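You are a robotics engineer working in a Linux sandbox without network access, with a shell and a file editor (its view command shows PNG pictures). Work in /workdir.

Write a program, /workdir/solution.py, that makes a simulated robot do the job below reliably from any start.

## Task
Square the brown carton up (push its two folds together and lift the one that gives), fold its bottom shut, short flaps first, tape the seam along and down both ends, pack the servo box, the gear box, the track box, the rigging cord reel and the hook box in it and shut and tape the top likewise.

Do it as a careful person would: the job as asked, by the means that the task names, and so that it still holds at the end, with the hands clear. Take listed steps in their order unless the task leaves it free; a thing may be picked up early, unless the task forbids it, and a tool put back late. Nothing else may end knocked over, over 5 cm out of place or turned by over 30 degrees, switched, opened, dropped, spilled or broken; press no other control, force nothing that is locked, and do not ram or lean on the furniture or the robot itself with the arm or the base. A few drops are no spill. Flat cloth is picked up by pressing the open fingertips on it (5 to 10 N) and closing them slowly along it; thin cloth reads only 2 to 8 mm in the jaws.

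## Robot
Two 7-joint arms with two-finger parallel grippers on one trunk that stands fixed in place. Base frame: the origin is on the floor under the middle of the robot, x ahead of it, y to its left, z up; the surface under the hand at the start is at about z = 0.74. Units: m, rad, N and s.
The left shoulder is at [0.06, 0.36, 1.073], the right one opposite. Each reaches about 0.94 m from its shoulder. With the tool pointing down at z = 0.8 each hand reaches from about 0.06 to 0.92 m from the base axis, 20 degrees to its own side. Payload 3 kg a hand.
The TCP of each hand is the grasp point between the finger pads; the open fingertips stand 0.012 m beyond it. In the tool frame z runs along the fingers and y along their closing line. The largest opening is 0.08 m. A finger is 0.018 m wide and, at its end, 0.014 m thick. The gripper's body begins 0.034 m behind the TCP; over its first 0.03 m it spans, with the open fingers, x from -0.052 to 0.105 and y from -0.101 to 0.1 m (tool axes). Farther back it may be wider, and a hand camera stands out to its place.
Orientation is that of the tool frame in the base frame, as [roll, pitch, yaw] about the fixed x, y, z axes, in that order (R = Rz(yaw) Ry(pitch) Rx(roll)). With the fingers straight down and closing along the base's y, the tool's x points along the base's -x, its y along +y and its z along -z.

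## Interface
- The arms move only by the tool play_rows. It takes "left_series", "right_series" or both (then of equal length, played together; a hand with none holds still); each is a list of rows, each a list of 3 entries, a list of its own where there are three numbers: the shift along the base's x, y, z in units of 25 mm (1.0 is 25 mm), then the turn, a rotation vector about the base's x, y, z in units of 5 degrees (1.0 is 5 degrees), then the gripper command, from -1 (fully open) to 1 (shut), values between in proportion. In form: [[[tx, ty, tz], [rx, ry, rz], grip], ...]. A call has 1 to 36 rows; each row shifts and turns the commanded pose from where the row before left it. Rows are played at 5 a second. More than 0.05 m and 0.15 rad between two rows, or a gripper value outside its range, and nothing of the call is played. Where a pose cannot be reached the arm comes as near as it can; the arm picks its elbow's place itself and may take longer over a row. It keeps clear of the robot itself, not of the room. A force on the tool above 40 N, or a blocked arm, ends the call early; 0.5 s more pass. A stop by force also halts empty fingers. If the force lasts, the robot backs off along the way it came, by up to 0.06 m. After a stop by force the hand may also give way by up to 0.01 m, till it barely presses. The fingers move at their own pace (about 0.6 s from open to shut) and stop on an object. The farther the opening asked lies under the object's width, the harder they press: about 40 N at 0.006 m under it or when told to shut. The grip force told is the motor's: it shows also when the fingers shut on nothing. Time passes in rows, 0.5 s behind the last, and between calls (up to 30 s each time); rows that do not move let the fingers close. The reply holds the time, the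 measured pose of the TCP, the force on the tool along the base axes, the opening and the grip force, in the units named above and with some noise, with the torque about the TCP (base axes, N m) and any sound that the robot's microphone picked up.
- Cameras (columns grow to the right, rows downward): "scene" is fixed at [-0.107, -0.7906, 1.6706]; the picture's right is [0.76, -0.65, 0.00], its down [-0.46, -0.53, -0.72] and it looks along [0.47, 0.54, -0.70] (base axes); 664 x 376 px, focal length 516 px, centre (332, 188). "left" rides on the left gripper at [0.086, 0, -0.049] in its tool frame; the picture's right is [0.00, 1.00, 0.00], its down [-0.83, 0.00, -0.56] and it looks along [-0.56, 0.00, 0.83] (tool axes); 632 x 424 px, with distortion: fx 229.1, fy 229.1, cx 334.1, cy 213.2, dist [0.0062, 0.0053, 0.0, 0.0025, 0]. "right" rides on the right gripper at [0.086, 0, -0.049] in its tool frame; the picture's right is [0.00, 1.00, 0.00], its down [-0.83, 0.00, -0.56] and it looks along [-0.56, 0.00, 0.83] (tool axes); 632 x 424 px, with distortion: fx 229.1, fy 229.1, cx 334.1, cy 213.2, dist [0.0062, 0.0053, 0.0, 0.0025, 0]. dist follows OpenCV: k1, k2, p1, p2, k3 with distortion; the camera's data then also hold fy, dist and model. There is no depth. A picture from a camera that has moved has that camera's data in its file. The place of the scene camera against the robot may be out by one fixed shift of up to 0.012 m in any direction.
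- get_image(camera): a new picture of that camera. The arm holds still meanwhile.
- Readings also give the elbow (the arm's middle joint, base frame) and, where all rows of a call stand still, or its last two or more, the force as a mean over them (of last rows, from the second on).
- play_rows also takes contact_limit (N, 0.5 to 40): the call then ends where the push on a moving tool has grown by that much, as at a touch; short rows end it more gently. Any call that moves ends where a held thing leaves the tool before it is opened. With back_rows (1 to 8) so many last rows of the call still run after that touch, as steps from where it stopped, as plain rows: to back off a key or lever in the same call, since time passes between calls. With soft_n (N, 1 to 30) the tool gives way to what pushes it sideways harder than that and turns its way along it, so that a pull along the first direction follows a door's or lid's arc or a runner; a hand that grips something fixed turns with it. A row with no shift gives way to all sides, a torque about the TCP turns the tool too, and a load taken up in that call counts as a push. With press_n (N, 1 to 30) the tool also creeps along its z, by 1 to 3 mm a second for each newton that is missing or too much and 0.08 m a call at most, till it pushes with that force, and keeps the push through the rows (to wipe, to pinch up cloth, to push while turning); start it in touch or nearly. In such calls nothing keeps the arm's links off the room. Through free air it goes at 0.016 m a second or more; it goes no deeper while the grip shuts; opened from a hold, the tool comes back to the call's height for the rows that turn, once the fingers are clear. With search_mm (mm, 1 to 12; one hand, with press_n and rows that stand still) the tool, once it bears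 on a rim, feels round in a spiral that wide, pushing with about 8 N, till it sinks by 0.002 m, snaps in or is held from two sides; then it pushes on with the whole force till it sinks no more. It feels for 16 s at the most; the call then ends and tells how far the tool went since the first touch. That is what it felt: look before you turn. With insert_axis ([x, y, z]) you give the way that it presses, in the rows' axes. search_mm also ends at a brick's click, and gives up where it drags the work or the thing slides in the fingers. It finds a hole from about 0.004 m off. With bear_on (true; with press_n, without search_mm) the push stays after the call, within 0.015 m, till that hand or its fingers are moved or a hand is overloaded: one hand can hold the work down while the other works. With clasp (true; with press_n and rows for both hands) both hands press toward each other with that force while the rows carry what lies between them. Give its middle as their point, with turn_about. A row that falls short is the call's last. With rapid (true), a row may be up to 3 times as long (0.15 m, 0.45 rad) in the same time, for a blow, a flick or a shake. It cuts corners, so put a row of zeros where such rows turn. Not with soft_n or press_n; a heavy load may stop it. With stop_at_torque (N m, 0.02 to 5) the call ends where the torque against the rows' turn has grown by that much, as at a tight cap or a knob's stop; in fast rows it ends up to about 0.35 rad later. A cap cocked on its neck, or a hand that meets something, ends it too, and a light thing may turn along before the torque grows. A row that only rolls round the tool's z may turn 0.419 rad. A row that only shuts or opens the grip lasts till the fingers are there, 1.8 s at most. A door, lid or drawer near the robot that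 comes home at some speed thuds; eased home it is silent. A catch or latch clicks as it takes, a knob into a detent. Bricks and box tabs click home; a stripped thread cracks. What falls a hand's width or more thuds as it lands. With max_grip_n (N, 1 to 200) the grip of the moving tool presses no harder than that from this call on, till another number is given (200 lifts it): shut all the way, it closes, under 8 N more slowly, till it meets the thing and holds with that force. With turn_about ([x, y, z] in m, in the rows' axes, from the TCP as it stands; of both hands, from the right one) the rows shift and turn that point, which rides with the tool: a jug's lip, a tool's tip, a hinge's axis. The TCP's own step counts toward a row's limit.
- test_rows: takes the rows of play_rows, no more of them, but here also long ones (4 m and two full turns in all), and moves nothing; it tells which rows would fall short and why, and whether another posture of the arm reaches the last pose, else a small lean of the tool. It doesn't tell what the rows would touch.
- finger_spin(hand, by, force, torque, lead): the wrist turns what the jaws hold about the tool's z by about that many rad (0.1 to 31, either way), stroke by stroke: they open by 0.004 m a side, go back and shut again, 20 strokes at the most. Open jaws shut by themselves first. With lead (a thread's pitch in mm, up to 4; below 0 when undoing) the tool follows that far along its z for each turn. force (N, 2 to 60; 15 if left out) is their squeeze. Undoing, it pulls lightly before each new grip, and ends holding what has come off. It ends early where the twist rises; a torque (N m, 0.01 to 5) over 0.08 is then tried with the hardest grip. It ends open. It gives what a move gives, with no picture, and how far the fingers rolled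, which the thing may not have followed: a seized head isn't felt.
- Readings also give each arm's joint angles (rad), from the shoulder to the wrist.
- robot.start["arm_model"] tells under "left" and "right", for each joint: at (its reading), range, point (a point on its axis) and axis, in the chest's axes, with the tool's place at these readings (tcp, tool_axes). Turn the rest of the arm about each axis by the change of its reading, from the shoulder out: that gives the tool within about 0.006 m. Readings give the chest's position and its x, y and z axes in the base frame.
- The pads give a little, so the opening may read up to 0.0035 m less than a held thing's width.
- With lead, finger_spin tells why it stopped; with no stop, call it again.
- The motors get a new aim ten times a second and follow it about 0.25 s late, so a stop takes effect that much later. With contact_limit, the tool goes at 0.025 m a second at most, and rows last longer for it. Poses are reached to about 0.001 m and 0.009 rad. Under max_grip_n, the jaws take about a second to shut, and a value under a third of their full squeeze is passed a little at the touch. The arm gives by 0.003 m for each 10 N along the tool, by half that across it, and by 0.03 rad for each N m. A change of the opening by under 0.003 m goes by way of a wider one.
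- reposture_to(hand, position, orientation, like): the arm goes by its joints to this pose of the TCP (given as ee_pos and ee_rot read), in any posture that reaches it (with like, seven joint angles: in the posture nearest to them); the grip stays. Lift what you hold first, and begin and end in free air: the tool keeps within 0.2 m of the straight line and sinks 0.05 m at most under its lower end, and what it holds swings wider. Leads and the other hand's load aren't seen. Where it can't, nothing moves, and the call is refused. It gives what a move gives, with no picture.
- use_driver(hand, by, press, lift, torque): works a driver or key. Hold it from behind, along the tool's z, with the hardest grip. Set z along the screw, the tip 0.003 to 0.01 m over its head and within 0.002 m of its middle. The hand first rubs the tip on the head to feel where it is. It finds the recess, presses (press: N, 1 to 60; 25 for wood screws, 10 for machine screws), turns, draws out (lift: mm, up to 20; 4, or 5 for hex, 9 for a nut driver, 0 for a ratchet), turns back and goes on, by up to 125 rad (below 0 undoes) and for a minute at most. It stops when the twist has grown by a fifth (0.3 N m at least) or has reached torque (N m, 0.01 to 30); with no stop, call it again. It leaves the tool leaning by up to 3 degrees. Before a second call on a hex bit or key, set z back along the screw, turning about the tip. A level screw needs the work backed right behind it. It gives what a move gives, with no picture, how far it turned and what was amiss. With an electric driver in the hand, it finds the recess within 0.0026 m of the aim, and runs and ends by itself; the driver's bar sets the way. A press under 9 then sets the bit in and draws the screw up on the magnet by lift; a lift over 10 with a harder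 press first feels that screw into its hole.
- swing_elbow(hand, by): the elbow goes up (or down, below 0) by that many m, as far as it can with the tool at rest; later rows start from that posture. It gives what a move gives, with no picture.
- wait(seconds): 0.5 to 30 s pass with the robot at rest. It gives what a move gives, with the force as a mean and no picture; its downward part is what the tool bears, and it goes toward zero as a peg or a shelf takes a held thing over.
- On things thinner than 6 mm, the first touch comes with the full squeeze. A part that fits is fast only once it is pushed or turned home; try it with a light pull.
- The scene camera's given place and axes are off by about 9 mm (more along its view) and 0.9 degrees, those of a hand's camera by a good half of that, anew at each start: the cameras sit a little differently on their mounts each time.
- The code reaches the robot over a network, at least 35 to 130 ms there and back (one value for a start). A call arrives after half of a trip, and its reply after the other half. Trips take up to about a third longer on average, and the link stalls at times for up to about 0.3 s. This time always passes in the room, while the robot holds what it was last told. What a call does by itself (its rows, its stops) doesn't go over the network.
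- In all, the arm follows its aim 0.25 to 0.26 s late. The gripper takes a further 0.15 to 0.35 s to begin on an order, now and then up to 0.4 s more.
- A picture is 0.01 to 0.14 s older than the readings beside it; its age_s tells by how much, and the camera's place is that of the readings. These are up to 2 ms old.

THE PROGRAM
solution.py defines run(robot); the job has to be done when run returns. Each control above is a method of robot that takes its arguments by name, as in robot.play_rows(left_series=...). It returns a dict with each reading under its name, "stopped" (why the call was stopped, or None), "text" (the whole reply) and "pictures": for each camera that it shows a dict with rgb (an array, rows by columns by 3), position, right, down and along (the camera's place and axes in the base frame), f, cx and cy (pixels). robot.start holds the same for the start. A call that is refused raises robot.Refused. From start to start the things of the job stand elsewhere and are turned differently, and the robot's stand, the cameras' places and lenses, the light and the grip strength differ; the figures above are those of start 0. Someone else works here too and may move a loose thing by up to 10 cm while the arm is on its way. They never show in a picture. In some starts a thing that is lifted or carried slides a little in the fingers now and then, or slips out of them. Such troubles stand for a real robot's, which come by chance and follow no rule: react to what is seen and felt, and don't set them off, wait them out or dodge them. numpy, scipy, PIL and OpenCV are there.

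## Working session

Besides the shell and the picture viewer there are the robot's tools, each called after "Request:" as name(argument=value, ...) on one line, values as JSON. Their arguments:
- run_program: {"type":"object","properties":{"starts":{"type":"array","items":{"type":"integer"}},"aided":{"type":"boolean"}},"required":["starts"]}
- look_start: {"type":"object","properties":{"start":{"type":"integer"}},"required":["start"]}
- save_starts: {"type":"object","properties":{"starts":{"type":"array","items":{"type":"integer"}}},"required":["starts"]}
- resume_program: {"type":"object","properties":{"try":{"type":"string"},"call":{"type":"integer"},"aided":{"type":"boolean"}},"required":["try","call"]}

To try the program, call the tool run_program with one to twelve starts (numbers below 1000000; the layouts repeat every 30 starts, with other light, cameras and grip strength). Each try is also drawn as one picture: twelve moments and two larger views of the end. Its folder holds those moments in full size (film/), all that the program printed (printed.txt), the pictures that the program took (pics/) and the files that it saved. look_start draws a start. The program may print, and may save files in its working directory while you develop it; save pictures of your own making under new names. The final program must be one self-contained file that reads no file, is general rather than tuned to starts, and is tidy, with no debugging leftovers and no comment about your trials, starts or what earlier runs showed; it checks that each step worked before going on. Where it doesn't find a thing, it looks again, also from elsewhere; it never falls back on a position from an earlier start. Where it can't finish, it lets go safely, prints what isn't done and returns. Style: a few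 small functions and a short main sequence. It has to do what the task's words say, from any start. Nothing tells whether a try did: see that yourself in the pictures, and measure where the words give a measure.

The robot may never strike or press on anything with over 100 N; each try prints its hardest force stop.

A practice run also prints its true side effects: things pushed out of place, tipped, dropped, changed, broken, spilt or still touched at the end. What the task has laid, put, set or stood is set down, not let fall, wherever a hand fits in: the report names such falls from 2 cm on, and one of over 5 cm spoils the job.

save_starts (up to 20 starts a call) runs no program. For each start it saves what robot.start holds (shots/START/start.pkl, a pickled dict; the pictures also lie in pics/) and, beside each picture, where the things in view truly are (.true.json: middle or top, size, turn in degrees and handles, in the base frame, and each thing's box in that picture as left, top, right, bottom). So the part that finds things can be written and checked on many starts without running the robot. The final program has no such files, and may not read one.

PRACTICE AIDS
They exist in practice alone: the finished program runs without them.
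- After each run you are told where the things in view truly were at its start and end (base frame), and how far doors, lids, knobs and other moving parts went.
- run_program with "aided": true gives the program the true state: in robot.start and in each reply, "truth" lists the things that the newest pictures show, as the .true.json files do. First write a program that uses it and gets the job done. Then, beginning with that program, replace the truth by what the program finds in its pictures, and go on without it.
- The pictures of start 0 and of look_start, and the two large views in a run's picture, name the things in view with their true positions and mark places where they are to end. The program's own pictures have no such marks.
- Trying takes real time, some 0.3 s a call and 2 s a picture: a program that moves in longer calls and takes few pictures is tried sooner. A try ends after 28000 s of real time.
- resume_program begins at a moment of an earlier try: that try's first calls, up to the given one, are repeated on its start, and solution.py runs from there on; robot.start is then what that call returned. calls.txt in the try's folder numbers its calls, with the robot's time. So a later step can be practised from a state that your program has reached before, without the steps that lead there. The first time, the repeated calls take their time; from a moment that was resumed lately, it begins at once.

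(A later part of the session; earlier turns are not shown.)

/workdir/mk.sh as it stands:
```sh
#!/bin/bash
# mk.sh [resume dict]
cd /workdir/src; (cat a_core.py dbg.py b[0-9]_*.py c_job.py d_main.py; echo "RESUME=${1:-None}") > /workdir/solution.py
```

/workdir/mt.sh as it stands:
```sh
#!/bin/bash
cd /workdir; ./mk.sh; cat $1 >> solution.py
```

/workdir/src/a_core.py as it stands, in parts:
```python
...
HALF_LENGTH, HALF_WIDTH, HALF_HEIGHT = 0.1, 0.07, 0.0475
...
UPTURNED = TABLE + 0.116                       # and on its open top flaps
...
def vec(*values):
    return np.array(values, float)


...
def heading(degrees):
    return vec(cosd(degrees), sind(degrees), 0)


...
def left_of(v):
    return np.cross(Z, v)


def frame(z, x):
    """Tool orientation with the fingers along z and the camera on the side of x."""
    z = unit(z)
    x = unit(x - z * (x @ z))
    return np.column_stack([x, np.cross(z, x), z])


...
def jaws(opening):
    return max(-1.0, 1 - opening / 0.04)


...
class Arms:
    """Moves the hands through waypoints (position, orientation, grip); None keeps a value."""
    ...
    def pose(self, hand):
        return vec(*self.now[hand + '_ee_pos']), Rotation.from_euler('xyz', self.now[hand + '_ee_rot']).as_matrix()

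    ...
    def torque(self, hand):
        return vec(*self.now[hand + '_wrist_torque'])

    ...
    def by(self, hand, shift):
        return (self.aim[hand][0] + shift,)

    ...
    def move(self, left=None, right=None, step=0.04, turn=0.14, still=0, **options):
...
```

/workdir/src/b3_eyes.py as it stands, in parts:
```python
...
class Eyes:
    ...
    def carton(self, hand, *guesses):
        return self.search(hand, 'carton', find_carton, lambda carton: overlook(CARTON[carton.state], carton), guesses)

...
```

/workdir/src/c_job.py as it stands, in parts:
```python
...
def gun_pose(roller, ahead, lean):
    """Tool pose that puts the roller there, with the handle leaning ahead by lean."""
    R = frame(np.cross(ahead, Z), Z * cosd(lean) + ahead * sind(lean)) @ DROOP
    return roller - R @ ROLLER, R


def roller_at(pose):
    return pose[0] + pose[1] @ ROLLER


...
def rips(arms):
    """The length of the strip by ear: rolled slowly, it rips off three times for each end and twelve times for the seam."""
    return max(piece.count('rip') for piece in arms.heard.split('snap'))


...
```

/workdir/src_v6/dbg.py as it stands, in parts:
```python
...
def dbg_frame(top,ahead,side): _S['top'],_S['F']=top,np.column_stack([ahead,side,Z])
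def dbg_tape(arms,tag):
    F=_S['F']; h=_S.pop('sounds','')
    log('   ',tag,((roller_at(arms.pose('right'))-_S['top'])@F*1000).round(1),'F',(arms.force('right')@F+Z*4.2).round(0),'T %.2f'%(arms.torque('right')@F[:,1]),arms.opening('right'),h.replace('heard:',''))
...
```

```bash
cd /workdir && cat runs/072_start240/log.txt | cut -c1-170
```

```text
    start 0.0 [-119.7    0.2  -44.1] F [ 0. -0.  0.] T 0.13 0.0222 
[] t=299 [0.467, -0.065, 0.856] -145.0 90 89.7 L [ 0.  0. 10.] R [-0. -0. -4.]
    at -0.044 0.2 [-118.8   -0.1  -43.7] F [-0.  0. -0.] T 0.09 0.0222 
[] t=300 [0.467, -0.065, 0.856] -145.0 90 89.7 L [0. 0. 9.] R [ 0.  0. -4.]
    tap -0.116 -0.110 3.2 [-114.8    0.3  -44. ] F [-3.  0.  0.] T -0.45 0.0222 
[] t=302 [0.467, -0.065, 0.857] -145.0 90 89.7 L [-1. -0. 10.] R [ 2.  2. -4.]
      back 0.1 [-117.2   -0.1  -44.1] F [-0.  0. -1.] T 0.11 0.0222 
[] t=304 [0.467, -0.065, 0.856] -145.0 90 89.7 L [ 1. -0.  9.] R [ 0.  0. -5.]
    tap -0.116 -0.106 3.8 [-111.9    0.4  -43.5] F [-3. -0.  0.] T -0.56 0.0224 
[] t=306 [0.467, -0.065, 0.857] -145.0 90 89.7 L [-1. -1. 10.] R [ 3.  1. -4.]
      back 0.2 [-118.6   -0.   -44.2] F [-0. -1. -1.] T 0.10 0.0219 
[] t=307 [0.467, -0.065, 0.856] -145.0 90 89.7 L [-0.  0. 10.] R [ 1. -0. -5.]
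    tap -0.120 -0.106 3.5 [-111.4    0.5  -44.3] F [-3.  0.  0.] T -0.51 0.0223 
[] t=309 [0.467, -0.065, 0.857] -145.0 90 89.7 L [-1. -0. 10.] R [ 3.  2. -4.]
      back 0.1 [-118.4    0.4  -44.4] F [-1.  1.  0.] T 0.12 0.022 
[] t=311 [0.467, -0.065, 0.856] -145.0 90 89.7 L [ 0. -0.  9.] R [ 0.  1. -4.]
    tap -0.126 -0.106 3.7 [-110.7    0.9  -43.5] F [-3.  0. -0.] T -0.54 0.0221 
[] t=313 [0.467, -0.065, 0.857] -145.0 90 89.6 L [-0. -1.  9.] R [ 2.  2. -4.]
      back 0.0 [-117.6    1.5  -44. ] F [-0. -0. -0.] T 0.12 0.0219 
[] t=314 [0.467, -0.065, 0.856] -145.0 90 89.6 L [-1.  0.  9.] R [ 0. -0. -4.]
    tap -0.135 -0.104 3.6 [-110.     1.7  -43.5] F [-3.  0. -0.] T -0.53 0.0223  rip
[] t=317 [0.467, -0.065, 0.857] -145.0 90 89.6 L [-1. -0.  9.] R [ 2.  2. -4.]
      back -0.1 [-118.9    0.1  -44.2] F [0. 0. 0.] T 0.14 0.0222 
[] t=318 [0.467, -0.065, 0.856] -145.0 90 89.6 L [-0.  0.  9.] R [-0.  0. -4.]
    at -0.028 0.0 [-118.3    0.9  -28.3] F [-0.  0. -0.] T 0.13 0.0222 
[] t=321 [0.467, -0.065, 0.856] -145.0 90 89.6 L [-0.  0.  9.] R [ 0.  0. -4.]
    tap -0.116 -0.110 3.0 [-114.5    1.1  -28. ] F [-2. -0.  0.] T -0.41 0.0222 
[] t=323 [0.467, -0.065, 0.857] -145.0 90 89.6 L [-1. -0.  9.] R [ 2.  1. -4.]
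      back 0.3 [-118.6    0.7  -28.3] F [-0. -1.  1.] T 0.07 0.0222 
[] t=324 [0.467, -0.065, 0.856] -145.0 90 89.6 L [-0. -1.  9.] R [ 1. -1. -3.]
    tap -0.116 -0.106 3.8 [-111.1    1.2  -27.7] F [-3.  0.  1.] T -0.55 0.0222 
[] t=326 [0.467, -0.065, 0.857] -145.0 90 89.6 L [-1. -1.  9.] R [ 3.  2. -4.]
      back -0.1 [-118.3    0.2  -28. ] F [-1.  0. -0.] T 0.14 0.022 
[] t=328 [0.467, -0.065, 0.856] -145.0 90 89.6 L [ 1. -1. 10.] R [ 1.  1. -4.]
    tap -0.120 -0.106 3.5 [-111.1    0.2  -27.7] F [-3. -0.  0.] T -0.51 0.0223 
[] t=330 [0.467, -0.065, 0.857] -145.0 90 89.6 L [-0. -1.  9.] R [ 3.  2. -4.]
      back -0.0 [-118.9    1.   -28.2] F [ 1. -1. -0.] T 0.14 0.022 
[] t=331 [0.467, -0.065, 0.856] -145.0 90 89.6 L [ 1. -1.  8.] R [-0. -1. -5.]
    tap -0.126 -0.106 3.4 [-111.1    1.2  -27.8] F [-3.  0. -0.] T -0.48 0.0222 
[] t=334 [0.467, -0.065, 0.857] -145.0 90 89.6 L [-1. -1.  9.] R [ 2.  2. -4.]
      back 0.0 [-118.2    1.3  -27.6] F [-0. -1. -1.] T 0.13 0.0219 
[] t=335 [0.467, -0.065, 0.856] -145.0 90 89.6 L [ 0. -1.  8.] R [ 1. -0. -5.]
    tap -0.135 -0.104 3.7 [-109.2    2.2  -27.6] F [-3.  0.  0.] T -0.54 0.0223 
[] t=338 [0.467, -0.065, 0.857] -145.0 90 89.6 L [-1. -1.  9.] R [ 2.  2. -4.]
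      back 0.2 [-118.1    0.9  -28.2] F [ 0. -1. -0.] T 0.10 0.0221 
[] t=339 [0.467, -0.065, 0.856] -145.0 90 89.6 L [-1.  1.  9.] R [ 0. -1. -4.]
    at -0.010 0.2 [-118.8    0.8   -9.9] F [-0. -0.  0.] T 0.10 0.0221 
[] t=342 [0.467, -0.065, 0.856] -145.0 90 89.6 L [-0. -0.  9.] R [ 0. -0. -4.]
    tap -0.116 -0.110 2.8 [-114.5    1.2   -9.5] F [-2.  1.  0.] T -0.38 0.0221 
[] t=344 [0.467, -0.065, 0.857] -145.0 90 89.6 L [-1. -0.  9.] R [ 2.  2. -4.]
      back 0.1 [-118.5    0.6  -10.1] F [0. 0. 0.] T 0.11 0.0221 
[] t=345 [0.467, -0.065, 0.856] -145.0 90 89.6 L [ 0. -1.  8.] R [-0.  0. -4.]
    tap -0.116 -0.106 3.7 [-111.8    1.7   -9.5] F [-3.  0.  0.] T -0.54 0.022 
[] t=347 [0.467, -0.065, 0.857] -145.0 90 89.6 L [-1. -1.  9.] R [ 3.  2. -4.]
      back 0.1 [-119.1    0.1   -9.9] F [ 0.  1. -0.] T 0.11 0.0219 
[] t=349 [0.467, -0.065, 0.856] -145.0 90 89.6 L [ 0. -1.  8.] R [-1.  0. -4.]
    tap -0.120 -0.106 3.9 [-112.1    1.    -9.2] F [-3.  0.  0.] T -0.57 0.0221  rip
[] t=351 [0.467, -0.065, 0.857] -145.0 90 89.6 L [-1. -1.  9.] R [ 2.  2. -4.]
      back 0.2 [-118.8    0.6   -9.5] F [ 0. -0.  0.] T 0.09 0.0222 
[] t=352 [0.467, -0.065, 0.856] -145.0 90 89.6 L [ 1. -0. 10.] R [ 0. -0. -4.]
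    tap -0.126 -0.106 3.5 [-111.3    1.1   -9.7] F [-3.  0.  0.] T -0.50 0.0222 
[] t=354 [0.467, -0.065, 0.857] -145.0 90 89.6 L [-1. -1.  9.] R [ 2.  2. -4.]
      back 0.0 [-118.6    1.5   -9.9] F [ 0. -1. -1.] T 0.13 0.0223 
[] t=356 [0.467, -0.065, 0.856] -145.0 90 89.6 L [-0. -0.  9.] R [ 0. -1. -5.]
    tap -0.135 -0.104 3.3 [-108.5    1.7   -9.5] F [-3.  0. -0.] T -0.47 0.0223 
[] t=359 [0.466, -0.065, 0.857] -145.0 90 89.6 L [-1. -1.  9.] R [ 2.  2. -4.]
      back -0.0 [-118.2    1.    -9.4] F [-0.  1.  0.] T 0.13 0.0219 
[] t=360 [0.467, -0.065, 0.856] -145.0 90 89.6 L [-0.  0.  8.] R [-0.  1. -4.]
```

```bash
cd /workdir && cat runs/070_start240/log.txt | cut -c1-150 | head -120; cat gn.py | head -40; ls runs/069_start240 runs/069_start240/pics | head -80
```

```text
[astride] t=294 [0.467, -0.065, 0.856] -145.0 90 bB=87 fB=88 L [-0.  0. 11.] R [ 0. -0. -4.]
    rise [-119.4   -0.8  -44.1] F [ 1.  0. -0.] T 0.11 0.0221 
    bear 2.2 [-115.4   -0.9  -43.7] F [-2.  0.  0.] T -0.31 0.0221 
    bear 3.3 [-112.5   -0.9  -43.3] F [-4.  0.  0.] T -0.51 0.0218 
    bear 3.3 [-110.3   -0.7  -43.8] F [-4.  0.  0.] T -0.51 0.0223 
    bear 3.6 [-108.6   -0.2  -43.4] F [-4. -1. -0.] T -0.57 0.0225 
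    rise [-108.5   -0.3  -40.9] F [-3.  0. -1.] T -0.52 0.0225 
    bear 3.6 [-106.4   -0.6  -40.3] F [-5.  0. -0.] T -0.56 0.0228 
    bear 3.8 [-104.9   -0.3  -41.1] F [-5.  1.  0.] T -0.60 0.023 
    rise [-104.2   -0.6  -36.9] F [-4.  1. -1.] T -0.57 0.023 
    bear 3.8 [-102.9   -0.1  -36.6] F [-4. -1. -0.] T -0.60 0.023 
    bear 3.7 [-101.7   -0.3  -36.2] F [-4. -0. -0.] T -0.58 0.0231 
    rise [-101.3    0.2  -28.2] F [-4. -1.  0.] T -0.54 0.0233 
      t=313.6 ['heard: rip']
    bear 4.0 [-99.9  -0.1 -28.4] F [-3. -0.  0.] T -0.63 0.0234  rip
    bear 3.8 [-97.8  -0.1 -28.5] F [-4. -0. -0.] T -0.60 0.0238 
    rise [-97.4  -0.1 -10.4] F [-4. -0.  1.] T -0.47 0.0238 
      t=318.0 ['heard: rip']
    bear 3.8 [-96.2   0.1  -9.9] F [-4.  0.  0.] T -0.60 0.024  rip
    bear 3.7 [-95.    0.3 -10.3] F [-4.  0.  0.] T -0.58 0.0241 
    bear 3.8 [-93.5   0.2  -9.8] F [-4.  1.  1.] T -0.60 0.0241 
    far [-92.5  -0.7  -5. ] F [-3.  1. -0.] T -0.59 0.0242 
      t=327.3 ['heard: rip']
    top [-94.3  -0.9  15.4] F [-0.  0.  8.] T 0.05 0.0219  rip
      t=330.6 ['heard: rip, rip']
    top [-61.6   0.5  15.3] F [-1. -1.  7.] T -0.04 0.0219  rip, rip
      t=343.9 ['heard: rip, rip, rip, rip']
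      t=350.9 ['heard: rip, rip, rip, rip']
    top [73.1 -1.2 15.5] F [-1.  1.  7.] T -0.21 0.0219  rip, rip, rip, rip rip, rip, rip, rip
[sideways] t=355 [0.467, -0.065, 0.856] -145.0 90  L [-0.  0. 10.] R [ 1. -1.  3.]
      t=357.0 ['heard: rip']
    top [94.9  0.4 15.1] F [-0. -0.  6.] T -0.07 0.0219  rip
    corner [119.   -0.2  -6.9] F [-0. -0.  0.] T 0.29 0.0223 
    rise [119.   -0.1  -8.2] F [0. 0. 0.] T 0.27 0.0223 
    bear 2.2 [115.9  -0.   -9.6] F [ 1.  0. -0.] T 0.54 0.0223 
    bear 3.0 [114.1  -0.1  -9.3] F [ 2. -1.  0.] T 0.63 0.0227 
    bear 2.9 [113.6  -0.4  -9. ] F [ 3. -0.  0.] T 0.61 0.0231 
    bear 2.9 [111.4   0.5  -9.9] F [4. 1. 0.] T 0.62 0.0232 
    bear 2.6 [110.    0.5  -9.9] F [ 3. -0. -0.] T 0.58 0.0236 
    bear 3.4 [107.9   0.4  -9.9] F [3. 0. 1.] T 0.67 0.0239 
    rise [107.1   0.4 -27. ] F [ 2. -0. -0.] T 0.57 0.0237 
    bear 3.2 [105.8  -0.2 -27.2] F [3. 0. 1.] T 0.65 0.0243 
    bear 3.7 [104.3   0.5 -27. ] F [4. 0. 0.] T 0.70 0.0243 
    bear 3.6 [103.    0.1 -27.2] F [ 2. -0. -0.] T 0.69 0.0245 
    bear 3.4 [101.6  -0.  -27.4] F [ 4.  0. -0.] T 0.67 0.0247 
    rise [101.4  -0.7 -37.5] F [ 3. -0.  0.] T 0.62 0.0247 
    bear 3.7 [ 99.8  -0.1 -38.7] F [ 4. -0.  1.] T 0.71 0.0253 
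    bear 4.0 [ 99.    0.1 -38.5] F [3. 1. 0.] T 0.74 0.0254 
    bear 3.9 [ 98.5   0.  -38.4] F [4. 1. 2.] T 0.72 0.0253 
    rise [ 98.4  -0.2 -41.9] F [ 3. -0.  0.] T 0.64 0.0254 
    bear 4.1 [ 97.3   0.  -42.2] F [4. 0. 0.] T 0.75 0.0257 
    bear 3.8 [ 96.7   0.1 -42.1] F [ 4. -1.  1.] T 0.72 0.0258 
    bear 3.6 [ 95.4   0.6 -41.8] F [4. 0. 0.] T 0.70 0.026 
    rise [ 95.2  -0.2 -45.6] F [4. 0. 0.] T 0.72 0.026 
    bear 3.8 [ 94.7  -0.4 -45.8] F [ 4.  0. -0.] T 0.72 0.026 
    bear 4.1 [ 93.4  -0.  -46.1] F [ 4. -1.  1.] T 0.75 0.0262 
    eased [ 93.8  -0.4 -44.4] F [ 1. -1. -0.] T 0.47 0.0262 
    lean 29 laid 14 [ 98.4   1.5 -40.6] F [ 9.  1. 10.] T 0.81 0.0275 
  TXT t=401 ['heard: snap']
      t=400.9 ['heard: snap']
    away [   1.6 -219.3  101.9] F [ 0. -0. -0.] T 0.26 0.0225  snap
  posture t=411 [ 0.13 -0.08  0.17] [ 0.31  0.28 -0.81]
def gun(b,tag,cam=None):
    if cam: b.pic(cam)
    T=truth(b.seen if cam else b.last); g=T.get('red tape gun',{})
    log('[%s] t=%.1f'%(tag,b.last['time']),g.get('centre'),'F',b.last['right_force'],'T',b.last['right_wrist_torque'],b.last['right_opening'],'roller',(b.pos('right')+b.ori('right')@ROLLER).round(4))
    for n in T:
        if 'tape' in n and 'gun' not in n: log('   ',T[n])
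    return g
ROLLER=V(-.1915,-.032,-.002)
def gunpose(p,t,lean):
    gx=-Z*cosd(lean)-t*sind(lean); gy=-t*cosd(lean)+Z*sind(lean)
    R=np.column_stack([-gx,gy,-np.cross(gx,gy)])
    return (p-R@ROLLER,R)
def look_from(c,target,up):
    """tool pose that puts the hand camera at c, looking at target; up = picture's up"""
    a=unit(target-c); d=unit(-up+a*np.dot(up,a)); r=np.cross(d,a)
    R=np.column_stack([r,d,a])@np.column_stack([V(0,1,0),unit(V(-.83,0,-.56)),unit(V(-.56,0,.83))]).T
    return (c-R@V(.086,0,-.049),R)
def take_gun(b):
    b.go(right=[(V(.42,-.46,1.0),DOWN)])
    b.pic('right'); g=truth(b.seen)['red tape gun']; c=V(*g['centre']); R=rot(Z,g['yaw'])
    p=c+R@V(-.05,-.016,-.002)
    b.go(right=[(p+Z*.08,R@DOWN,-.2),(p,)],v=.02)
    b.go(right=[(None,None,1)],still=5)
    b.go(right=b.by('right',Z*.03),v=.01); b.go(right=b.by('right',Z*.25),v=.03)
    return p,R@DOWN
runs/069_start240:
calls.txt
film
film.png
pics
printed.txt
solution.py

runs/069_start240/pics:
000_left.json
000_left.png
000_right.json
000_right.png
000_scene.json
000_scene.png
006_left.json
006_left.png
008_left.json
008_left.png
011_left.json
011_left.png
013_left.json
013_left.png
018_right.json
018_right.png
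021_right.json
021_right.png
023_right.json
023_right.png
026_right.json
026_right.png
031_right.json
031_right.png
034_right.json
034_right.png
036_right.json
036_right.png
064_right.json
064_right.png
085_right.json
085_right.png
101_right.json
101_right.png
112_right.json
112_right.png
140_right.json
140_right.png
143_right.json
143_right.png
145_right.json
145_right.png
153_left.json
153_left.png
237_right.json
237_right.png
241_right.json
241_right.png
243_right.json
243_right.png
250_left.json
250_left.png
332_right.json
332_right.png
335_right.json
335_right.png
337_right.json
337_right.png
351_right.json
351_right.png
354_right.json
354_right.png
356_right.json
356_right.png
358_right.json
358_right.png
365_left.json
365_left.png
445_right.json
445_right.png
448_right.json
```

```bash
cd /workdir && cat > t_side.py <<'EOF'
def run(robot):
    arms=Arms(robot); arms.grip['right']=1; arms.grip['left']=-1
    c,u=vec(0.5083,-0.1233,UPTURNED),heading(34.6)
    top, ahead, side = c + Z * HALF_HEIGHT, -u, left_of(u)
    dbg_frame(top, ahead, side)
    def gun(along, up, lean, s=0): return gun_pose(top + ahead * along + Z * up + side*s, ahead, lean)
    def astride(up): return top + ahead * 0.072 + Z * (up + 0.013), frame(-Z - ahead * 0.14, ahead), jaws(0.056)
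    aside = gun_pose(top - side * 0.22 + Z * 0.1, ahead, 50)
    arms.move([astride(0.1), astride(0.05)], [aside, gun_pose(top - side * 0.16 + u * 0.03 + Z * 0.07, ahead, 15)])
    arms.move([astride(-0.005)], step=0.005, still=2)
    arms.move(right=[gun(-0.135, 0.05, 5), gun(-0.135, -0.044, 5)], step=0.025, still=2)
    arms.move(right=[gun(-0.12, -0.044, 12)], step=0.004, still=2)
    lever = np.cross(roller_at(arms.pose('right')) - arms.pose('right')[0], -ahead); free=arms.torque('right'); arms.heard=''
    def show(tag):
        f=(arms.torque('right') - free) @ lever / (lever @ lever)
        dbg_tape(arms,'%s %.1f Tx %.2f'%(tag,f,(arms.torque('right')-free)@ahead))
    show('start')
    for x in (-.112,-.108,-.104,-.100,-.096,-.092):
        arms.move(right=[gun(x, -.044, 12)], step=0.005, still=1); show('in %.3f'%x)
    for sg in (1,-1):
        arms.move(right=[gun(-0.12, -0.028, 12)], step=0.004, still=2); show('back')
        arms.move(right=[gun(-0.11, -0.028, 12)], step=0.004, still=2); show('touch')
        for s in (.002,.004,.006):
            arms.move(right=[gun(-0.11, -0.028, 12,s*sg)], step=0.004, still=1); show('side %.3f'%(s*sg))
        for x in (-.107,-.104,-.101):
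            arms.move(right=[gun(x, -.028, 12,.006*sg)], step=0.005, still=1); show('in %.3f'%x)
EOF
./mt.sh t_side.py
```

```text
(no output)
```

Request:
resume_program(try="069_start240", call=122, aided=true)

```text
start 240: the program ran to its end; ended at 326 s after 26 calls; force stops 0; side effects: kit carton back bottom is still touched; kit carton front bottom is still touched; parcel gun is still touched; picture: runs/073_start240/film.png
truly, at the start (base frame, m): servo box middle [0.422, 0.191, 0.759], turned -87.0 degrees; brown carton inside top [0.384, -0.091, 0.813], turned -81.0 degrees; gear box middle [0.421, 0.091, 0.758], turned -96.0 degrees; track box middle [0.332, 0.184, 0.76], turned -94.0 degrees; rigging cord reel middle [0.33, 0.082, 0.76], turned 89.0 degrees; hook box middle [0.508, 0.125, 0.761], turned -85.0 degrees; brown carton back top flap middle [0.526, -0.21, 0.751], turned to 0.0 degrees (shut 90.0, open 0.0); leaflet middle [0.75, -0.175, 0.873], turned -90.0 degrees; brown carton right top flap middle [0.527, -0.24, 0.744], turned to -0.0 degrees (shut 90.0, open 0.0); brown carton back wall middle [0.446, -0.223, 0.751], turned to 178.0 degrees (shut 90.0, open 0.0); yellow duster middle [0.585, 0.359, 0.756]; brown carton right wall middle [0.451, -0.253, 0.744], turned to 2.0 degrees (shut 90.0, open 0.0); blue bench towel middle [0.445, 0.39, 0.756]; red tape gun middle [0.467, -0.464, 0.775], turned -1.0 degrees; brown carton back bottom flap middle [0.365, -0.236, 0.751], turned to 0.0 degrees (shut 90.0, open 0.0); brown carton front top flap middle [0.504, -0.072, 0.742], turned to 0.0 degrees (shut 90.0, open 0.0)
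truly, at the end (base frame, m): brown carton middle [0.467, -0.065, 0.857], turned -145.0 degrees; servo box middle [0.422, 0.191, 0.759], turned -87.0 degrees; brown carton inside top [0.507, -0.124, 0.896], turned -145.0 degrees; gear box middle [0.451, 0.093, 0.758], turned -97.0 degrees; track box middle [0.332, 0.184, 0.76], turned -94.0 degrees; rigging cord reel middle [0.33, 0.082, 0.76], turned 89.0 degrees; hook box middle [0.508, 0.125, 0.761], turned -85.0 degrees; brown carton right bottom flap middle [0.453, -0.162, 0.899], turned to 89.6 degrees (shut 90.0, open 0.0); brown carton right wall middle [0.423, -0.182, 0.856], turned to 89.6 degrees (shut 90.0, open 0.0); red tape gun middle [0.614, -0.056, 1.023], turned 27.0 degrees; brown carton back bottom flap middle [0.527, -0.154, 0.903], turned to 89.0 degrees (shut 90.0, open 0.0); brown carton front bottom flap middle [0.487, -0.095, 0.903], turned to 89.4 degrees (shut 90.0, open 0.0); brown carton back wall middle [0.548, -0.184, 0.857], turned to 90.4 degrees (shut 90.0, open 0.0); brown carton left bottom flap middle [0.561, -0.087, 0.899], turned to 89.6 degrees (shut 90.0, open 0.0); brown carton right top flap middle [0.424, -0.182, 0.779], turned to -0.0 degrees (shut 90.0, open 0.0); brown carton back top flap middle [0.548, -0.183, 0.775], turned to 0.4 degrees (shut 90.0, open 0.0)
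truly, parts that move: brown carton back top flap turns from 90 (shut) to 0 (open) degrees: 0 at the start, 0 to 0.6 on the way, 0.4 at the end; brown carton right top flap turns from 90 (shut) to 0 (open) degrees: -0 at the start, -0 to -0 on the way, -0 at the end; brown carton back wall turns from 90 (shut) to 0 (open) degrees: 178 at the start, 90.3 to 178 on the way, 90.4 at the end; brown carton right wall turns from 90 (shut) to 0 (open) degrees: 2 at the start, 2 to 89.7 on the way, 89.6 at the end; brown carton back bottom flap turns from 90 (shut) to 0 (open) degrees: 0 at the start, 0 to 89 on the way, 89 at the end; brown carton front top flap turns from 90 (shut) to 0 (open) degrees: 0 at the start, 0 to 0 on the way, 0 at the end; brown carton front bottom flap turns from 90 (shut) to 0 (open) degrees: 46.3 at the start, 46.3 to 89.4 on the way, 89.4 at the end; brown carton left bottom flap turns from 90 (shut) to 0 (open) degrees: 86.8 at the start, 86.8 to 89.6 on the way, 89.6 at the end
```

```bash
cd /workdir && cat runs/073_start240/log.txt | cut -c1-170; cat dry.py | head -60; cat dryjob.py | head -60
```

```text
    start 0.0 Tx 0.00 [-119.9    0.9  -43.7] F [0. 0. 0.] T 0.15 0.0222 
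    in -0.112 2.6 Tx 0.02 [-115.5    1.1  -42.7] F [-3.  0. -0.] T -0.32 0.0222 
    in -0.108 3.9 Tx -0.02 [-112.5    0.9  -43.2] F [-4. -0.  1.] T -0.56 0.0222 
    in -0.104 3.9 Tx -0.04 [-108.7    1.   -42.8] F [-5.  0. -0.] T -0.57 0.0227 
    in -0.100 4.0 Tx -0.03 [-105.7    0.9  -42.5] F [-3.  1.  0.] T -0.58 0.0227  rip
    in -0.096 4.1 Tx -0.05 [-102.     1.1  -42.2] F [-4. -0.  1.] T -0.61 0.0235 
    in -0.092 4.0 Tx -0.10 [-98.    1.1 -41.9] F [-5.  1.  1.] T -0.59 0.0238 
    back -0.1 Tx -0.00 [-119.4    0.9  -27.9] F [-0. -0.  1.] T 0.17 0.0221 
    touch 3.0 Tx -0.02 [-114.1    1.   -27.7] F [-3. -0.  0.] T -0.40 0.0221 
    side 0.002 3.1 Tx 0.05 [-113.7    2.4  -27. ] F [-3. -1.  0.] T -0.42 0.0221 
    side 0.004 2.9 Tx 0.05 [-114.     3.9  -27.3] F [-2. -0. -0.] T -0.38 0.0221 
    side 0.006 2.9 Tx 0.07 [-113.9    6.3  -26.9] F [-3.  0.  0.] T -0.39 0.0221 
    in -0.107 3.8 Tx 0.04 [-112.3    6.3  -26.7] F [-4. -0. -0.] T -0.54 0.0221 
    in -0.104 3.9 Tx -0.02 [-108.7    6.7  -26.6] F [-4.  0.  0.] T -0.57 0.0223 
    in -0.101 4.1 Tx -0.05 [-106.3    6.5  -26.6] F [-4.  0. -1.] T -0.60 0.0225  rip
    back 0.2 Tx 0.01 [-120.1    0.2  -27.4] F [-0. -0. -0.] T 0.12 0.0222 
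    touch 2.9 Tx -0.01 [-114.     0.9  -27.2] F [-3.  0. -0.] T -0.38 0.0222 
    side -0.002 3.3 Tx -0.06 [-113.7   -0.5  -27.3] F [-2.  0.  0.] T -0.45 0.0222 
    side -0.004 3.1 Tx -0.07 [-113.9   -2.5  -27.5] F [-3.  0.  0.] T -0.42 0.0222 
    side -0.006 3.1 Tx -0.04 [-113.8   -5.   -27.5] F [-3.  0.  0.] T -0.42 0.0222 
    in -0.107 3.5 Tx -0.03 [-112.2   -4.8  -27.2] F [-3.  1.  0.] T -0.50 0.0223 
    in -0.104 3.8 Tx -0.06 [-109.3   -4.9  -26.9] F [-4.  1. -1.] T -0.54 0.022 
    in -0.101 4.0 Tx -0.07 [-106.7   -4.7  -27. ] F [-4.  0. -0.] T -0.59 0.0227 
"""Kinematic dry run of the job on known layouts: joint margins, reach, elbow and clearances."""
import sys,inspect,pickle,glob,numpy as np
from multiprocessing import Pool
import ik,lay,looks
from scipy.spatial.transform import Rotation as Rot
def layouts():
    out={}
    for s in range(30):
        T=lay.things(s)
        for f in sorted(glob.glob('/workdir/runs/*_start*/look*.pkl')):
            if int(f.split('_start')[1].split('/')[0].split('_')[0])%30==s:
                d=pickle.load(open(f,'rb'))
                for k,v in d['T'].items():
                    if k=='leaflet' or k=='red tape gun' and v['centre'][2]<.78 or d['kind'] in('leaflet','flat') or f[-6:-4] in('09','10'): T.setdefault(k,v)
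        if 'leaflet' not in T: c=T['blue bench towel']['centre'] if 'blue bench towel' in T else None; T['leaflet']=c and dict(centre=[c[0]+.305,c[1]-.565,.873])
        G={12:([.602,-.557,.775],6),20:([.602,-.56,.775],0),9:([.46,-.55,.775],0),24:([.47,-.47,.775],10)}
        if s in G: T.setdefault('red tape gun',dict(centre=G[s][0],yaw=G[s][1]))
        if s in(12,20): T['leaflet']=dict(centre=[.9,-.275,.873])
        if 'red tape gun' in T and T['leaflet']: out[s]=T
    return out
def handpts(op):
    P=[]
    for s in(-1,1):
        for x in(-.009,.009):
            P+=[(x,s*op/2,.012),(x,s*(op/2+.014),.012),(x,s*(op/2+.022),-.02)]
    nf=len(P)
    for z in(-.036,-.07,-.105):
        for y in np.linspace(-.1,.1,9):
            w=.05 if abs(y)<.03 else .03 if abs(y)<.09 else .022
            P+=[(-w,y,z),(min(w,.032),y,z)]
    for x,z in((.068,-.036),(.105,-.045),(.105,-.075)):
        P+=[(x,-.022,z),(x,.022,z)]
    for z in(-.14,-.18):
        P+=[(.046*np.cos(a),.046*np.sin(a),z) for a in np.arange(8)*np.pi/4]
    return np.array(P),nf
def boxd(P,c,yaw,half):
    a=np.radians(yaw); d=P-c; q=np.abs(np.c_[d[:,0]*np.cos(a)+d[:,1]*np.sin(a),-d[:,0]*np.sin(a)+d[:,1]*np.cos(a),d[:,2]])-half
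def cyld(P,c,r,top):
    q=np.c_[np.linalg.norm(P[:,:2]-c[:2],axis=1)-r,P[:,2]-top]
GO=['servo box','gear box','track box','rigging cord reel','hook box']
class Fake:
    def __init__(s,T):
        s.T=T; s.A={'left':ik.L,'right':ik.Rr}; s.q={h:a.at.copy() for h,a in s.A.items()}; s.op={h:.08 for h in s.A}
        s.pose={h:a.fk(a.at)[:2] for h,a in s.A.items()}; s.worst={}; s.goods=True; s.phase=''; s.t=0; s.start=s.reply(); s.rows=[]
    def reply(s):
        r=dict(text='',stopped=None,time=s.t)
        for h in s.A:
            r.update({h+'_ee_pos':s.pose[h][0],h+'_ee_rot':Rot.from_matrix(s.pose[h][1]).as_euler('xyz'),h+'_opening':s.op[h],h+'_force':np.zeros(3),h+'_wrist_torque':np.zeros(3),h+'_finger_force':0,h+'_joint angles':s.q[h],h+'_mean force':np.array([0,30. if h=='left' else -30.,0])*(s.t<99)+np.array([0,7.5 if h=='left' else -7.5,0])})
        return r
    def label(s):
        st=[f.function for f in inspect.stack(0)]
        st=[f for f in st if f not in('label','note','check','play_rows','reposture_to','move','one','pairs','squeeze','job','run','shut','go','<module>','mapstar','worker','_bootstrap','_launch','__init__','_Popen','start','_repopulate_pool_static','_repopulate_pool','Pool','<listcomp>','<lambda>','attempt','change','shift','erect','fold','tape','pack','fetch','survey','<genexpr>','spread','play','locate','_job','set_elbow')]
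        st=st or ['misc']
        if st[-1]=='use_gun' and len(st)>1: st[-1]='gun '+st[-2]
        return s.phase+' '+st[-1]+(' park' if 'park' in st[:-1] else '')
    def note(s,lab,k,v):
        w=s.worst.setdefault(lab,{}); w[k]=min(w.get(k,9),v)
    def follow(s,h,k=.003):
require=lambda *a:0
dbg_tape=dbg_frame=dbg_things=dbg_picture=dbg_found=dbg_log=lambda *a:0
dbg_steps=lambda j,s:s
print=lambda *a:0
def roll_on_wall(arms,top,inward,give,st): arms.move(right=[arms.by('right',inward*.012),arms.by('right',inward*.012+Z*(st[0][0]-st[-1][0]))])
holds_good=lambda a:True
holds_gun=lambda a:a.grip['right']==1
view_of=mount_error=lambda *a:0
def job(F,T):
    F.get_image=lambda camera:dict(pictures={camera:None}); F.Refused=KeyError
    k=T['back wall']; C=vec(*k['pivot'][:2],TABLE); u=unit(vec(*k['centre'][:2],TABLE)-C)
    def fc(view,guesses): return Carton(C+u*.24,u,'flat') if guesses[0].state=='flat' else guesses[0]
    def fo(view,colour,outline,guess):
        if colour=='white': return Thing(level(vec(*T['leaflet']['centre'])-X*.0965,TABLE),X)
        g=T['red tape gun']; v=heading(g['yaw']); return Thing(vec(*g['centre']),v*np.sign(v[0]))
    def fg(view,good,near,reach): F.goods=False; F.phase='T'; return Thing(level(T[good.name]['centre'],BOARD),Y)
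    globals().update(find_carton=fc,find_outline=fo,find_good=fg)
    cl=Arms.clamping
    def clamping(s):
        import inspect; f=inspect.stack(0)[1]
        return 10 if f.function!='square_up' or f.lineno>SQ else 30
    Arms.clamping=clamping
    run(F)
```

```bash
cd /workdir && cp -r src src_v7 && grep -n "def rips" -A 112 src/c_job.py | cut -c1-200; sed -n 60,140p dry.py
```

```text
252:def rips(arms):
253-    """The length of the strip by ear: rolled slowly, it rips off three times for each end and twelve times for the seam."""
254-    return max(piece.count('rip') for piece in arms.heard.split('snap'))
255-
256-
257-def roll_to_height(arms, z):
258-    """It pauses first, since rips in quick succession sound as one."""
259-    arms.move(right=[(), (), arms.by('right', Z * (z - roller_at(arms.pose('right'))[2]))], step=0.003)
260-
261-
262-def roll_on_wall(arms, top, inward, give, laid, stages):
263-    """Rolls to each depth under the top while the rips due there are lacking, and presses till they come.
264-
265-    The wrist's torque tells the roller's force more finely than the force reading does.
266-    """
267-    lever = np.cross(roller_at(arms.pose('right')) - arms.pose('right')[0], -inward)
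268-    free = arms.torque('right')
269-    for depth, due in stages:
270-        if rips(arms) >= laid + due:
271-            continue
272-        roll_to_height(arms, top[2] - depth)
273-        dbg_tape(arms, 'rise')
274-        firm = 0
275-        for _ in range(6):
276-            force = (arms.torque('right') - free) @ lever / (lever @ lever)
277-            if rips(arms) >= laid + due or force > 4.6 or firm == 2:
278-                break
279-            firm += force > 3.3
280-            arms.move(right=[arms.by('right', inward * max(5 - force, 1) * give)], step=0.003, still=1)
281-            dbg_tape(arms, 'bear %.1f' % ((arms.torque('right') - free) @ lever / (lever @ lever)))
282-    return rips(arms) >= laid + 3
283-
284-
285-def tape_seam(arms, carton):
286-    """One strip up the far end, along the seam and down the near end, while the left hand holds the carton."""
287-    c, u = carton[:2]
288-    top, ahead, side = c + Z * HALF_HEIGHT, -u, left_of(u)
289-    dbg_frame(top, ahead, side)
290-
291-    def gun(along, up, lean):
292-        return gun_pose(top + ahead * along + Z * up, ahead, lean)
293-
294-    def roll_on_top(along, lean, still=0):
295-        goal = level(top + ahead * along, roller_at(arms.pose('right'))[2])
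296-        arms.move(right=[gun_pose(goal, ahead, lean)], step=0.0025, still=still, press_n=8, insert_axis=[0, 0, -1])
297-        dbg_tape(arms, 'top')
298-
299-    def astride(up):
300-        return top + ahead * 0.072 + Z * (up + 0.013), frame(-Z - ahead * 0.14, ahead), jaws(0.056)
301-
302-    def sideways(up):
303-        return shifted(on_flap(top + u * 0.035 + side * HALF_WIDTH - Z * 0.003, -side, 90, 0.022, 70, 0.06), Z * up)
304-
305-    aside = gun_pose(top - side * 0.22 + Z * 0.1, ahead, 50)
306-    arms.move([astride(0.1), astride(0.05)], [aside, gun_pose(top - side * 0.16 + u * 0.03 + Z * 0.07, ahead, 15)])
307-    arms.move([astride(-0.005)], step=0.005, still=2)
308-    dbg(arms, 'astride', True)
309-    arms.move(right=[gun(-0.128, 0.05, 5), gun(-0.128, -0.044, 5), gun(-0.12, -0.044, 5)], step=0.025, still=2)
310-    arms.heard = ''
311-    far = roll_on_wall(arms, top, ahead, 0.0013, 0, ((0.044, 1), (0.0405, 1), (0.037, 1), (0.028, 2), (0.01, 3)))
312-    roll_to_height(arms, top[2] - 0.004)
313-    dbg_tape(arms, 'far')
314-    arms.move(right=[gun(-0.117, 0, 5), gun(-0.113, 0.014, 8), gun(-0.102, 0.02, 10), gun(-0.095, 0.016, 10)], step=0.006)
315-    roll_on_top(-0.094, 10, 8)
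316-    roll_on_top(-0.06, 10)
317-    require(rips(arms), 'the tape did not take hold')
318-    arms.move([astride(0.02)], step=0.01)
319-    arms.move([shifted(astride(0.03), side * 0.2), shifted(sideways(0.08), side * 0.15)])
320-    roll_on_top(0.075, 20)
321-    arms.move([sideways(0.05), sideways(0.01)])
322-    arms.move([sideways(-0.006)], step=0.004, still=2)
323-    dbg(arms, 'sideways', True)
324-    roll_on_top(0.095, 20)
325-    arms.move(right=[arms.by('right', Z * 0.005)], step=0.004, still=1)
326-    arms.aim_here('right')
327-    seam = rips(arms)
328-    arms.move(right=[gun(0.112, 0.014, 25), gun(0.125, 0.006, 62), gun(0.12, -0.007, 62)], step=0.006, turn=0.1, still=2)
329-    dbg_tape(arms, 'corner')
330-    near = roll_on_wall(arms, top, u, 0.0008, seam, ((0.008, 1), (0.027, 2), (0.0385, 3), (0.042, 3), (0.045, 3)))
331-    end, arms.heard = roller_at(arms.aim['right']) + ahead * 0.002, ''
332-    arms.move(right=[gun_pose(end, ahead, 62)])
333-    dbg_tape(arms, 'eased')
334-    for lean in range(41, 28, -3):
335-        arms.move(right=[gun_pose(end, ahead, lean)], step=0.005)
336-        if 'snap' in arms.heard:
337-            break
338-    dbg_tape(arms, 'lean %d laid %d' % (lean, seam + 3 * near))
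339-    arms.move(right=[arms.by('right', ahead * 0.02)], step=0.004)
340-    arms.move(right=[gun(0.14, 0.06, 25)], step=0.02)
341-    arms.move([sideways(0.03)], step=0.01)
342-    arms.move([shifted(sideways(0.15), side * 0.15)], [aside])
343-    dbg_tape(arms, 'away')
344-    require(far and seam >= 14 and near, 'the tape did not run off all the way')
345-
346-
347-# ---------------------------------------------------------------- packing
348-
349-def room_lacking(place, carton):
350-    """How far the carton's left wall reaches into the room that the hand needs at this place."""
351-    c, u = place
352-    hand = min((c + u * along + left_of(u) * across)[1] for along in (-0.052, 0.105) for across in (-0.1, 0.1))
353-    return carton.middle[1] + HALF_WIDTH + 0.02 - hand
354-
355-
356-def finger_room(good, place, others):
357-    """How far the good and the open fingers beside it stay from the other goods, given as (size, place)."""
358-    length, width = good.size[0] / 2 - 0.005, good.size[1] / 2
359-    spots = [(a, b) for a in (-length, 0, length) for b in (0.005 - width, width - 0.005)]
360-    spots += [(a, side * (width + b)) for a in (-0.009, 0.009) for side in (-1, 1) for b in (0.012, 0.032)]
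361-    points = place[0] + np.array(spots) @ [place[1], left_of(place[1])]
362-    return min(((np.abs((points - c) @ np.column_stack([u, left_of(u)])) - vec(*size[:2]) / 2).max(1).min()
363-                for size, (c, u) in others), default=1)
364-
    def follow(s,h,k=.003):
        A=s.A[h]; q=s.q[h]; p,R=s.pose[h]
        for it in range(4):
            p1,R1,Ax,P=A.fk(q); e=np.r_[p-p1,.3*Rot.from_matrix(R@R1.T).as_rotvec()]
            if it and np.linalg.norm(e)<3e-4: break
            J=np.vstack([np.cross(Ax,p1-P).T,.3*Ax.T]); Ji=J.T@np.linalg.inv(J@J.T+2e-4*np.eye(6))
            dq=Ji@e+(np.eye(7)-Ji@J)@(2*k*(A.at-q))*(it==0); q=q+dq/max(1,np.abs(dq).max()/.3); q[3]=max(q[3],.55)
        s.q[h]=q; return np.linalg.norm(e),P
    def check(s,lab,h,e,J):
        T=s.T; A=s.A[h]; q=s.q[h]; p,R=s.pose[h]; H=h[0].upper()
        s.note(lab,H+'lim',np.minimum(q-A.lo,A.hi-q)[[0,1,2,4,5,6]].min()); s.note(lab,H+'q4',q[3]-100*max(e-.003,0)); s.note(lab,H+'fold',3.037-q[3])
        pts,nf=handpts(s.op[h]); P=p+pts@R.T; W=J[4:7]
        if h=='left': s.note(lab,'wall',.54+(T['leaflet']['centre'][1]+.275)-J[3][1]-.12)
        s.note(lab,H+'table',min(P[nf:,2].min(),W[:,2].min()-.06)-.746)
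        if h=='left' and s.goods and 'good' not in lab:
            s.note(lab,'goods',min(boxd(P,np.array(T[n]['centre']),T[n]['yaw'],np.array(T[n]['size'])/2).min() for n in GO if n in T))
        if h=='right' and not any(k in lab for k in('gun','tape')):
            g=T['red tape gun']; a=np.radians(g['yaw']); u=np.array([np.cos(a),np.sin(a),0]); u*=np.sign(u[0]); v=np.cross(ik.Z,u); c=np.array(g['centre'])
            d=lambda P:min(cyld(P,c+.041*u+.009*v,.058,.804).min(),cyld(P,c+.14*u-.045*v,.013,.804).min(),boxd(P,c-.085*u-.016*v,g['yaw'],np.array([.07,.012,.016])).min())
            s.note(lab,'gun',min(d(P),d(W)-.06))
        lf=np.array(T['leaflet']['centre']); foot=np.array([lf[0]-.0965,lf[1],.74]); up=ik.unit([.153,0,.265]); n=np.cross(ik.Y,up)
        d=lambda P:boxd(np.c_[(P-foot)@up,(P-foot)[:,1],(P-foot)@n],np.array([.153,0,0]),0,np.array([.153,.21,.002])).min()
        s.note(lab,H+'leaf',min(d(P),d(W)-.06))
        if h=='right' and 'tape_seam' in lab:
            an=np.arange(12)*np.pi/6; Q=np.array([(-.075+.056*np.cos(a),.025+.056*np.sin(a),z) for a in an for z in(-.031,.027)]+[(-.18+.014*np.cos(a),-.032+.014*np.sin(a),z) for a in an for z in(-.031,.027)])
            Q=p+Q@Rot.from_euler('y',-20.5,degrees=True).as_matrix()@R.T; s.note(lab,'gunleaf',d(Q)); s.rl=getattr(s,'rl',[])+[(round(d(P),3),round(d(W)-.06,3),round(d(Q),3),*p.round(2))]
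        s.rows.append((lab,h,p,q.copy(),J[3]))
        return np.vstack([P,W])
    def play_rows(s,left_series=None,right_series=None,**o):
        lab=s.label(); ser={h:x for h,x in(('left',left_series),('right',right_series)) if x}
        for i in range(len(next(iter(ser.values())))):
            if i and all(not np.any(x[i][0]) and np.abs(x[i][1]).max()<1e-6 for x in ser.values()): s.t+=.2; continue
            PP={}
            for h,x in ser.items():
                t,r,g=x[i]; p,R=s.pose[h]
                s.pose[h]=p+np.array(t)*.025,Rot.from_rotvec(np.radians(np.array(r)*5)).as_matrix()@R; s.op[h]=(1-g)*.04
                PP[h]=s.check(lab,h,*s.follow(h))
            for h in s.A:
                if h not in PP: PP[h]=s.pose[h][0]+handpts(s.op[h])[0]@s.pose[h][1].T
            D=np.linalg.norm(PP['left'][:,None]-PP['right'][None],axis=2); s.note(lab,'hands',D.min()); s.t+=.2
            if D.min()<.035 and 'tape' in lab and s.phase=='' and len(sys.argv)==2: print(round(D.min(),3),np.unravel_index(D.argmin(),D.shape),[(s.pose[h][0]).round(3) for h in s.A],[((PP[h][i]-s.pose[h][0])@s.pose[h][1]).round(3) for h,i in zip(s.A,np.unravel_index(D.argmin(),D.shape))])
        s.t+=.5
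        return s.reply()
    def reposture_to(s,hand,position,orientation,like):
        s.pose[hand]=np.array(position),Rot.from_euler('xyz',orientation).as_matrix(); s.q[hand]=np.array(like,float)
        for _ in range(8): s.follow(hand,0)
        return s.reply()
    def wait(s,seconds): s.t+=seconds; return s.reply()
def go(item):
    n,T=item; G={}
    src=''.join(open('/workdir/src/'+f).read() for f in('a_core.py','b1_cam.py','b2_find.py','b3_eyes.py','c_job.py','d_main.py'))+open('/workdir/dryjob.py').read()
    G.update(dbg=lambda *a:0,log=lambda *a:0,dbg_move=lambda *a:0); SQ=src[:src.index("dbg(arms, '24')")].count('\n'); G['SQ']=SQ; exec(src,G)
    F=Fake(T); G['job'](F,T); return n,F.worst,F.rows
LIM=dict(gunleaf=.04,fold=.15,lim=.15,q4=.9,wall=.03,table=.02,goods=.015,gun=.02,leaf=.03,hands=.03)
if __name__=='__main__':
    Ls=layouts(); pick=[int(a) for a in sys.argv[1:]] or [0,9,12,20,14,17,22,24,26,28]
    res=Pool(2).map(go,[(n,Ls[n]) for n in pick]); pickle.dump(res,open('v/dry.pkl','wb'))
    for lab in res[0][1]:
        o=''
        for k in res[0][1][lab]:
            v,n=min((w[lab][k],n) for n,w,_ in res if k in w.get(lab,{}))
            if v<LIM[k.lstrip('LR')]: o+=' %s %.3f(#%d)'%(k,v,n)
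        if o: print('%-28s'%lab,o)
```

```bash
cd /workdir && python3 - <<'EOF'
s=open('dryjob.py').read()
s=s.replace("def roll_on_wall(arms,top,inward,give,st): arms.move(right=[arms.by('right',inward*.012),arms.by('right',inward*.012+Z*(st[0][0]-st[-1][0]))])",
"def roll_on_wall(arms,top,inward,give,laid,st): arms.move(right=[arms.by('right',inward*.02),arms.by('right',inward*.02+Z*(st[0][0]-st[-1][0]))]); return True")
s=s.replace("view_of=mount_error=lambda *a:0","mount_error=colour_gains=lambda *a:0\nEyes.glance=lambda *a:0\nfinger_room=lambda *a:1")
open('dryjob.py','w').write(s)
EOF
time python3 dry.py 0 9 12 20 14 17 22 24 26 28 2>&1 | tail -30
```

```text
 park                         gun 0.013(#17)
 square_up                    goods 0.015(#24) gun -0.001(#24)
 upturn                       Llim 0.130(#22) Rfold -0.022(#28) gun 0.009(#14)
 gun tape_seam                hands 0.022(#12)
 turn_over                    wall 0.022(#9) goods 0.013(#20) gun 0.005(#28)
T take_good                   Lfold 0.073(#0)
T put_in                      Lq4 0.743(#20)
T park                        gun 0.013(#17)
T gun tape_seam               Rfold 0.137(#24) gunleaf 0.026(#9) hands 0.022(#12)
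real	0m30.373s
user	0m42.914s
sys	0m0.747s
```

```bash
cd /workdir && python3 - <<'EOF'
s=open('src/c_job.py').read()
s=s.replace("[gun(-0.128, 0.05, 5), gun(-0.128, -0.044, 5), gun(-0.12, -0.044, 5)]","[gun(-0.128, 0.05, 12), gun(-0.128, -0.044, 12), gun(-0.12, -0.044, 12)]")
s=s.replace("[gun(-0.117, 0, 5), gun(-0.113, 0.014, 8), gun(-0.102, 0.02, 10), gun(-0.095, 0.016, 10)]","[gun(-0.117, 0, 10), gun(-0.113, 0.014, 10), gun(-0.102, 0.02, 10), gun(-0.095, 0.016, 10)]")
s=s.replace("gun(0.125, 0.006, 62), gun(0.12, -0.007, 62)]","gun(0.125, 0.006, steep), gun(0.12, -0.007, steep)]")
s=s.replace("arms.move(right=[gun_pose(end, ahead, 62)])","arms.move(right=[gun_pose(end, ahead, steep)])")
s=s.replace("    seam = rips(arms)\n","    seam = rips(arms)\n    steep = 72\n")
open('src/c_job.py','w').write(s)
EOF
sed -i 's/LIM=dict(gunleaf=.04,fold=.15,lim=.15,q4=.9,wall=.03,table=.02/LIM=dict(gunleaf=.04,fold=.25,lim=.25,q4=.9,wall=.03,table=.05/' dry.py
python3 dry.py 0 9 12 20 14 17 22 24 26 28 2>&1 | grep tape_seam; sed -i 's/steep = 72/steep = 62/' src/c_job.py;  python3 dry.py 0 9 12 20 14 17 22 24 26 28 2>&1 | grep tape_seam;  sed -i 's/steep = 62/steep = 72/' src/c_job.py
```

```text
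 gun tape_seam                Rfold 0.148(#24) hands 0.022(#20)
T gun tape_seam               Llim 0.216(#28) Lfold 0.192(#28) Rfold 0.146(#28) Rtable 0.034(#12) hands 0.022(#12)
 gun tape_seam                Rfold 0.169(#24) hands 0.022(#20)
T gun tape_seam               Llim 0.216(#28) Lfold 0.192(#28) Rfold 0.137(#24) hands 0.022(#12)
```

```bash
cd /workdir && cp src_v7/c_job.py src/c_job.py && python3 - <<'EOF'
s=open('src/c_job.py').read()
s=s.replace('''    """One strip up the far end, along the seam and down the near end, while the left hand holds the carton."""
    c, u = carton[:2]
    top, ahead, side = c + Z * HALF_HEIGHT, -u, left_of(u)
''','''    """One strip up the far end, along the seam and down the near end, while the left hand holds the carton.

    On the ends the handle pries weak jaws apart; leaning it more gives the roller its force with less twist.
    """
    c, u = carton[:2]
    top, ahead, side = c + Z * HALF_HEIGHT, -u, left_of(u)
    far_lean, near_lean = np.interp(arms.now['right_finger_force'], [22, 30], [8, 0]) * vec(1, 1.3) + (5, 62)
''')
s=s.replace("    arms.move(right=[gun(-0.128, 0.05, 5), gun(-0.128, -0.044, 5), gun(-0.12, -0.044, 5)], step=0.025, still=2)",
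"    arms.move(right=[gun(-0.128, 0.05, 5), gun(-0.128, -0.044, 5), gun(-0.12, -0.044, far_lean)], step=0.025, still=2)")
s=s.replace("    arms.move(right=[gun(0.112, 0.014, 25), gun(0.125, 0.006, 62), gun(0.12, -0.007, 62)], step=0.006, turn=0.1, still=2)",
"    arms.move(right=[gun(0.112, 0.014, 25), gun(0.125, 0.006, 62), gun(0.12, -0.007, near_lean)], step=0.006, turn=0.1, still=2)")
s=s.replace("arms.move(right=[gun_pose(end, ahead, 62)])","arms.move(right=[gun_pose(end, ahead, near_lean)])")
s=s.replace("    far_lean, near_lean = np.interp(arms.now['right_finger_force'], [22, 30], [8, 0]) * vec(1, 1.3) + (5, 62)\n",
"    far_lean, near_lean = (np.interp(arms.now['right_finger_force'], (22, 30), leans) for leans in ((13, 5), (73, 62)))\n")
open('src/c_job.py','w').write(s)
EOF
sed -i "s/h+'_finger_force':0/h+'_finger_force':20/" dry.py; ./mt.sh t_240.py; grep -n "far_lean\|near_lean" src/c_job.py
```

```text
292:    far_lean, near_lean = (np.interp(arms.now['right_finger_force'], (22, 30), leans) for leans in ((13, 5), (73, 62)))
313:    arms.move(right=[gun(-0.128, 0.05, 5), gun(-0.128, -0.044, 5), gun(-0.12, -0.044, far_lean)], step=0.025, still=2)
332:    arms.move(right=[gun(0.112, 0.014, 25), gun(0.125, 0.006, 62), gun(0.12, -0.007, near_lean)], step=0.006, turn=0.1, still=2)
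336:    arms.move(right=[gun_pose(end, ahead, near_lean)])
```

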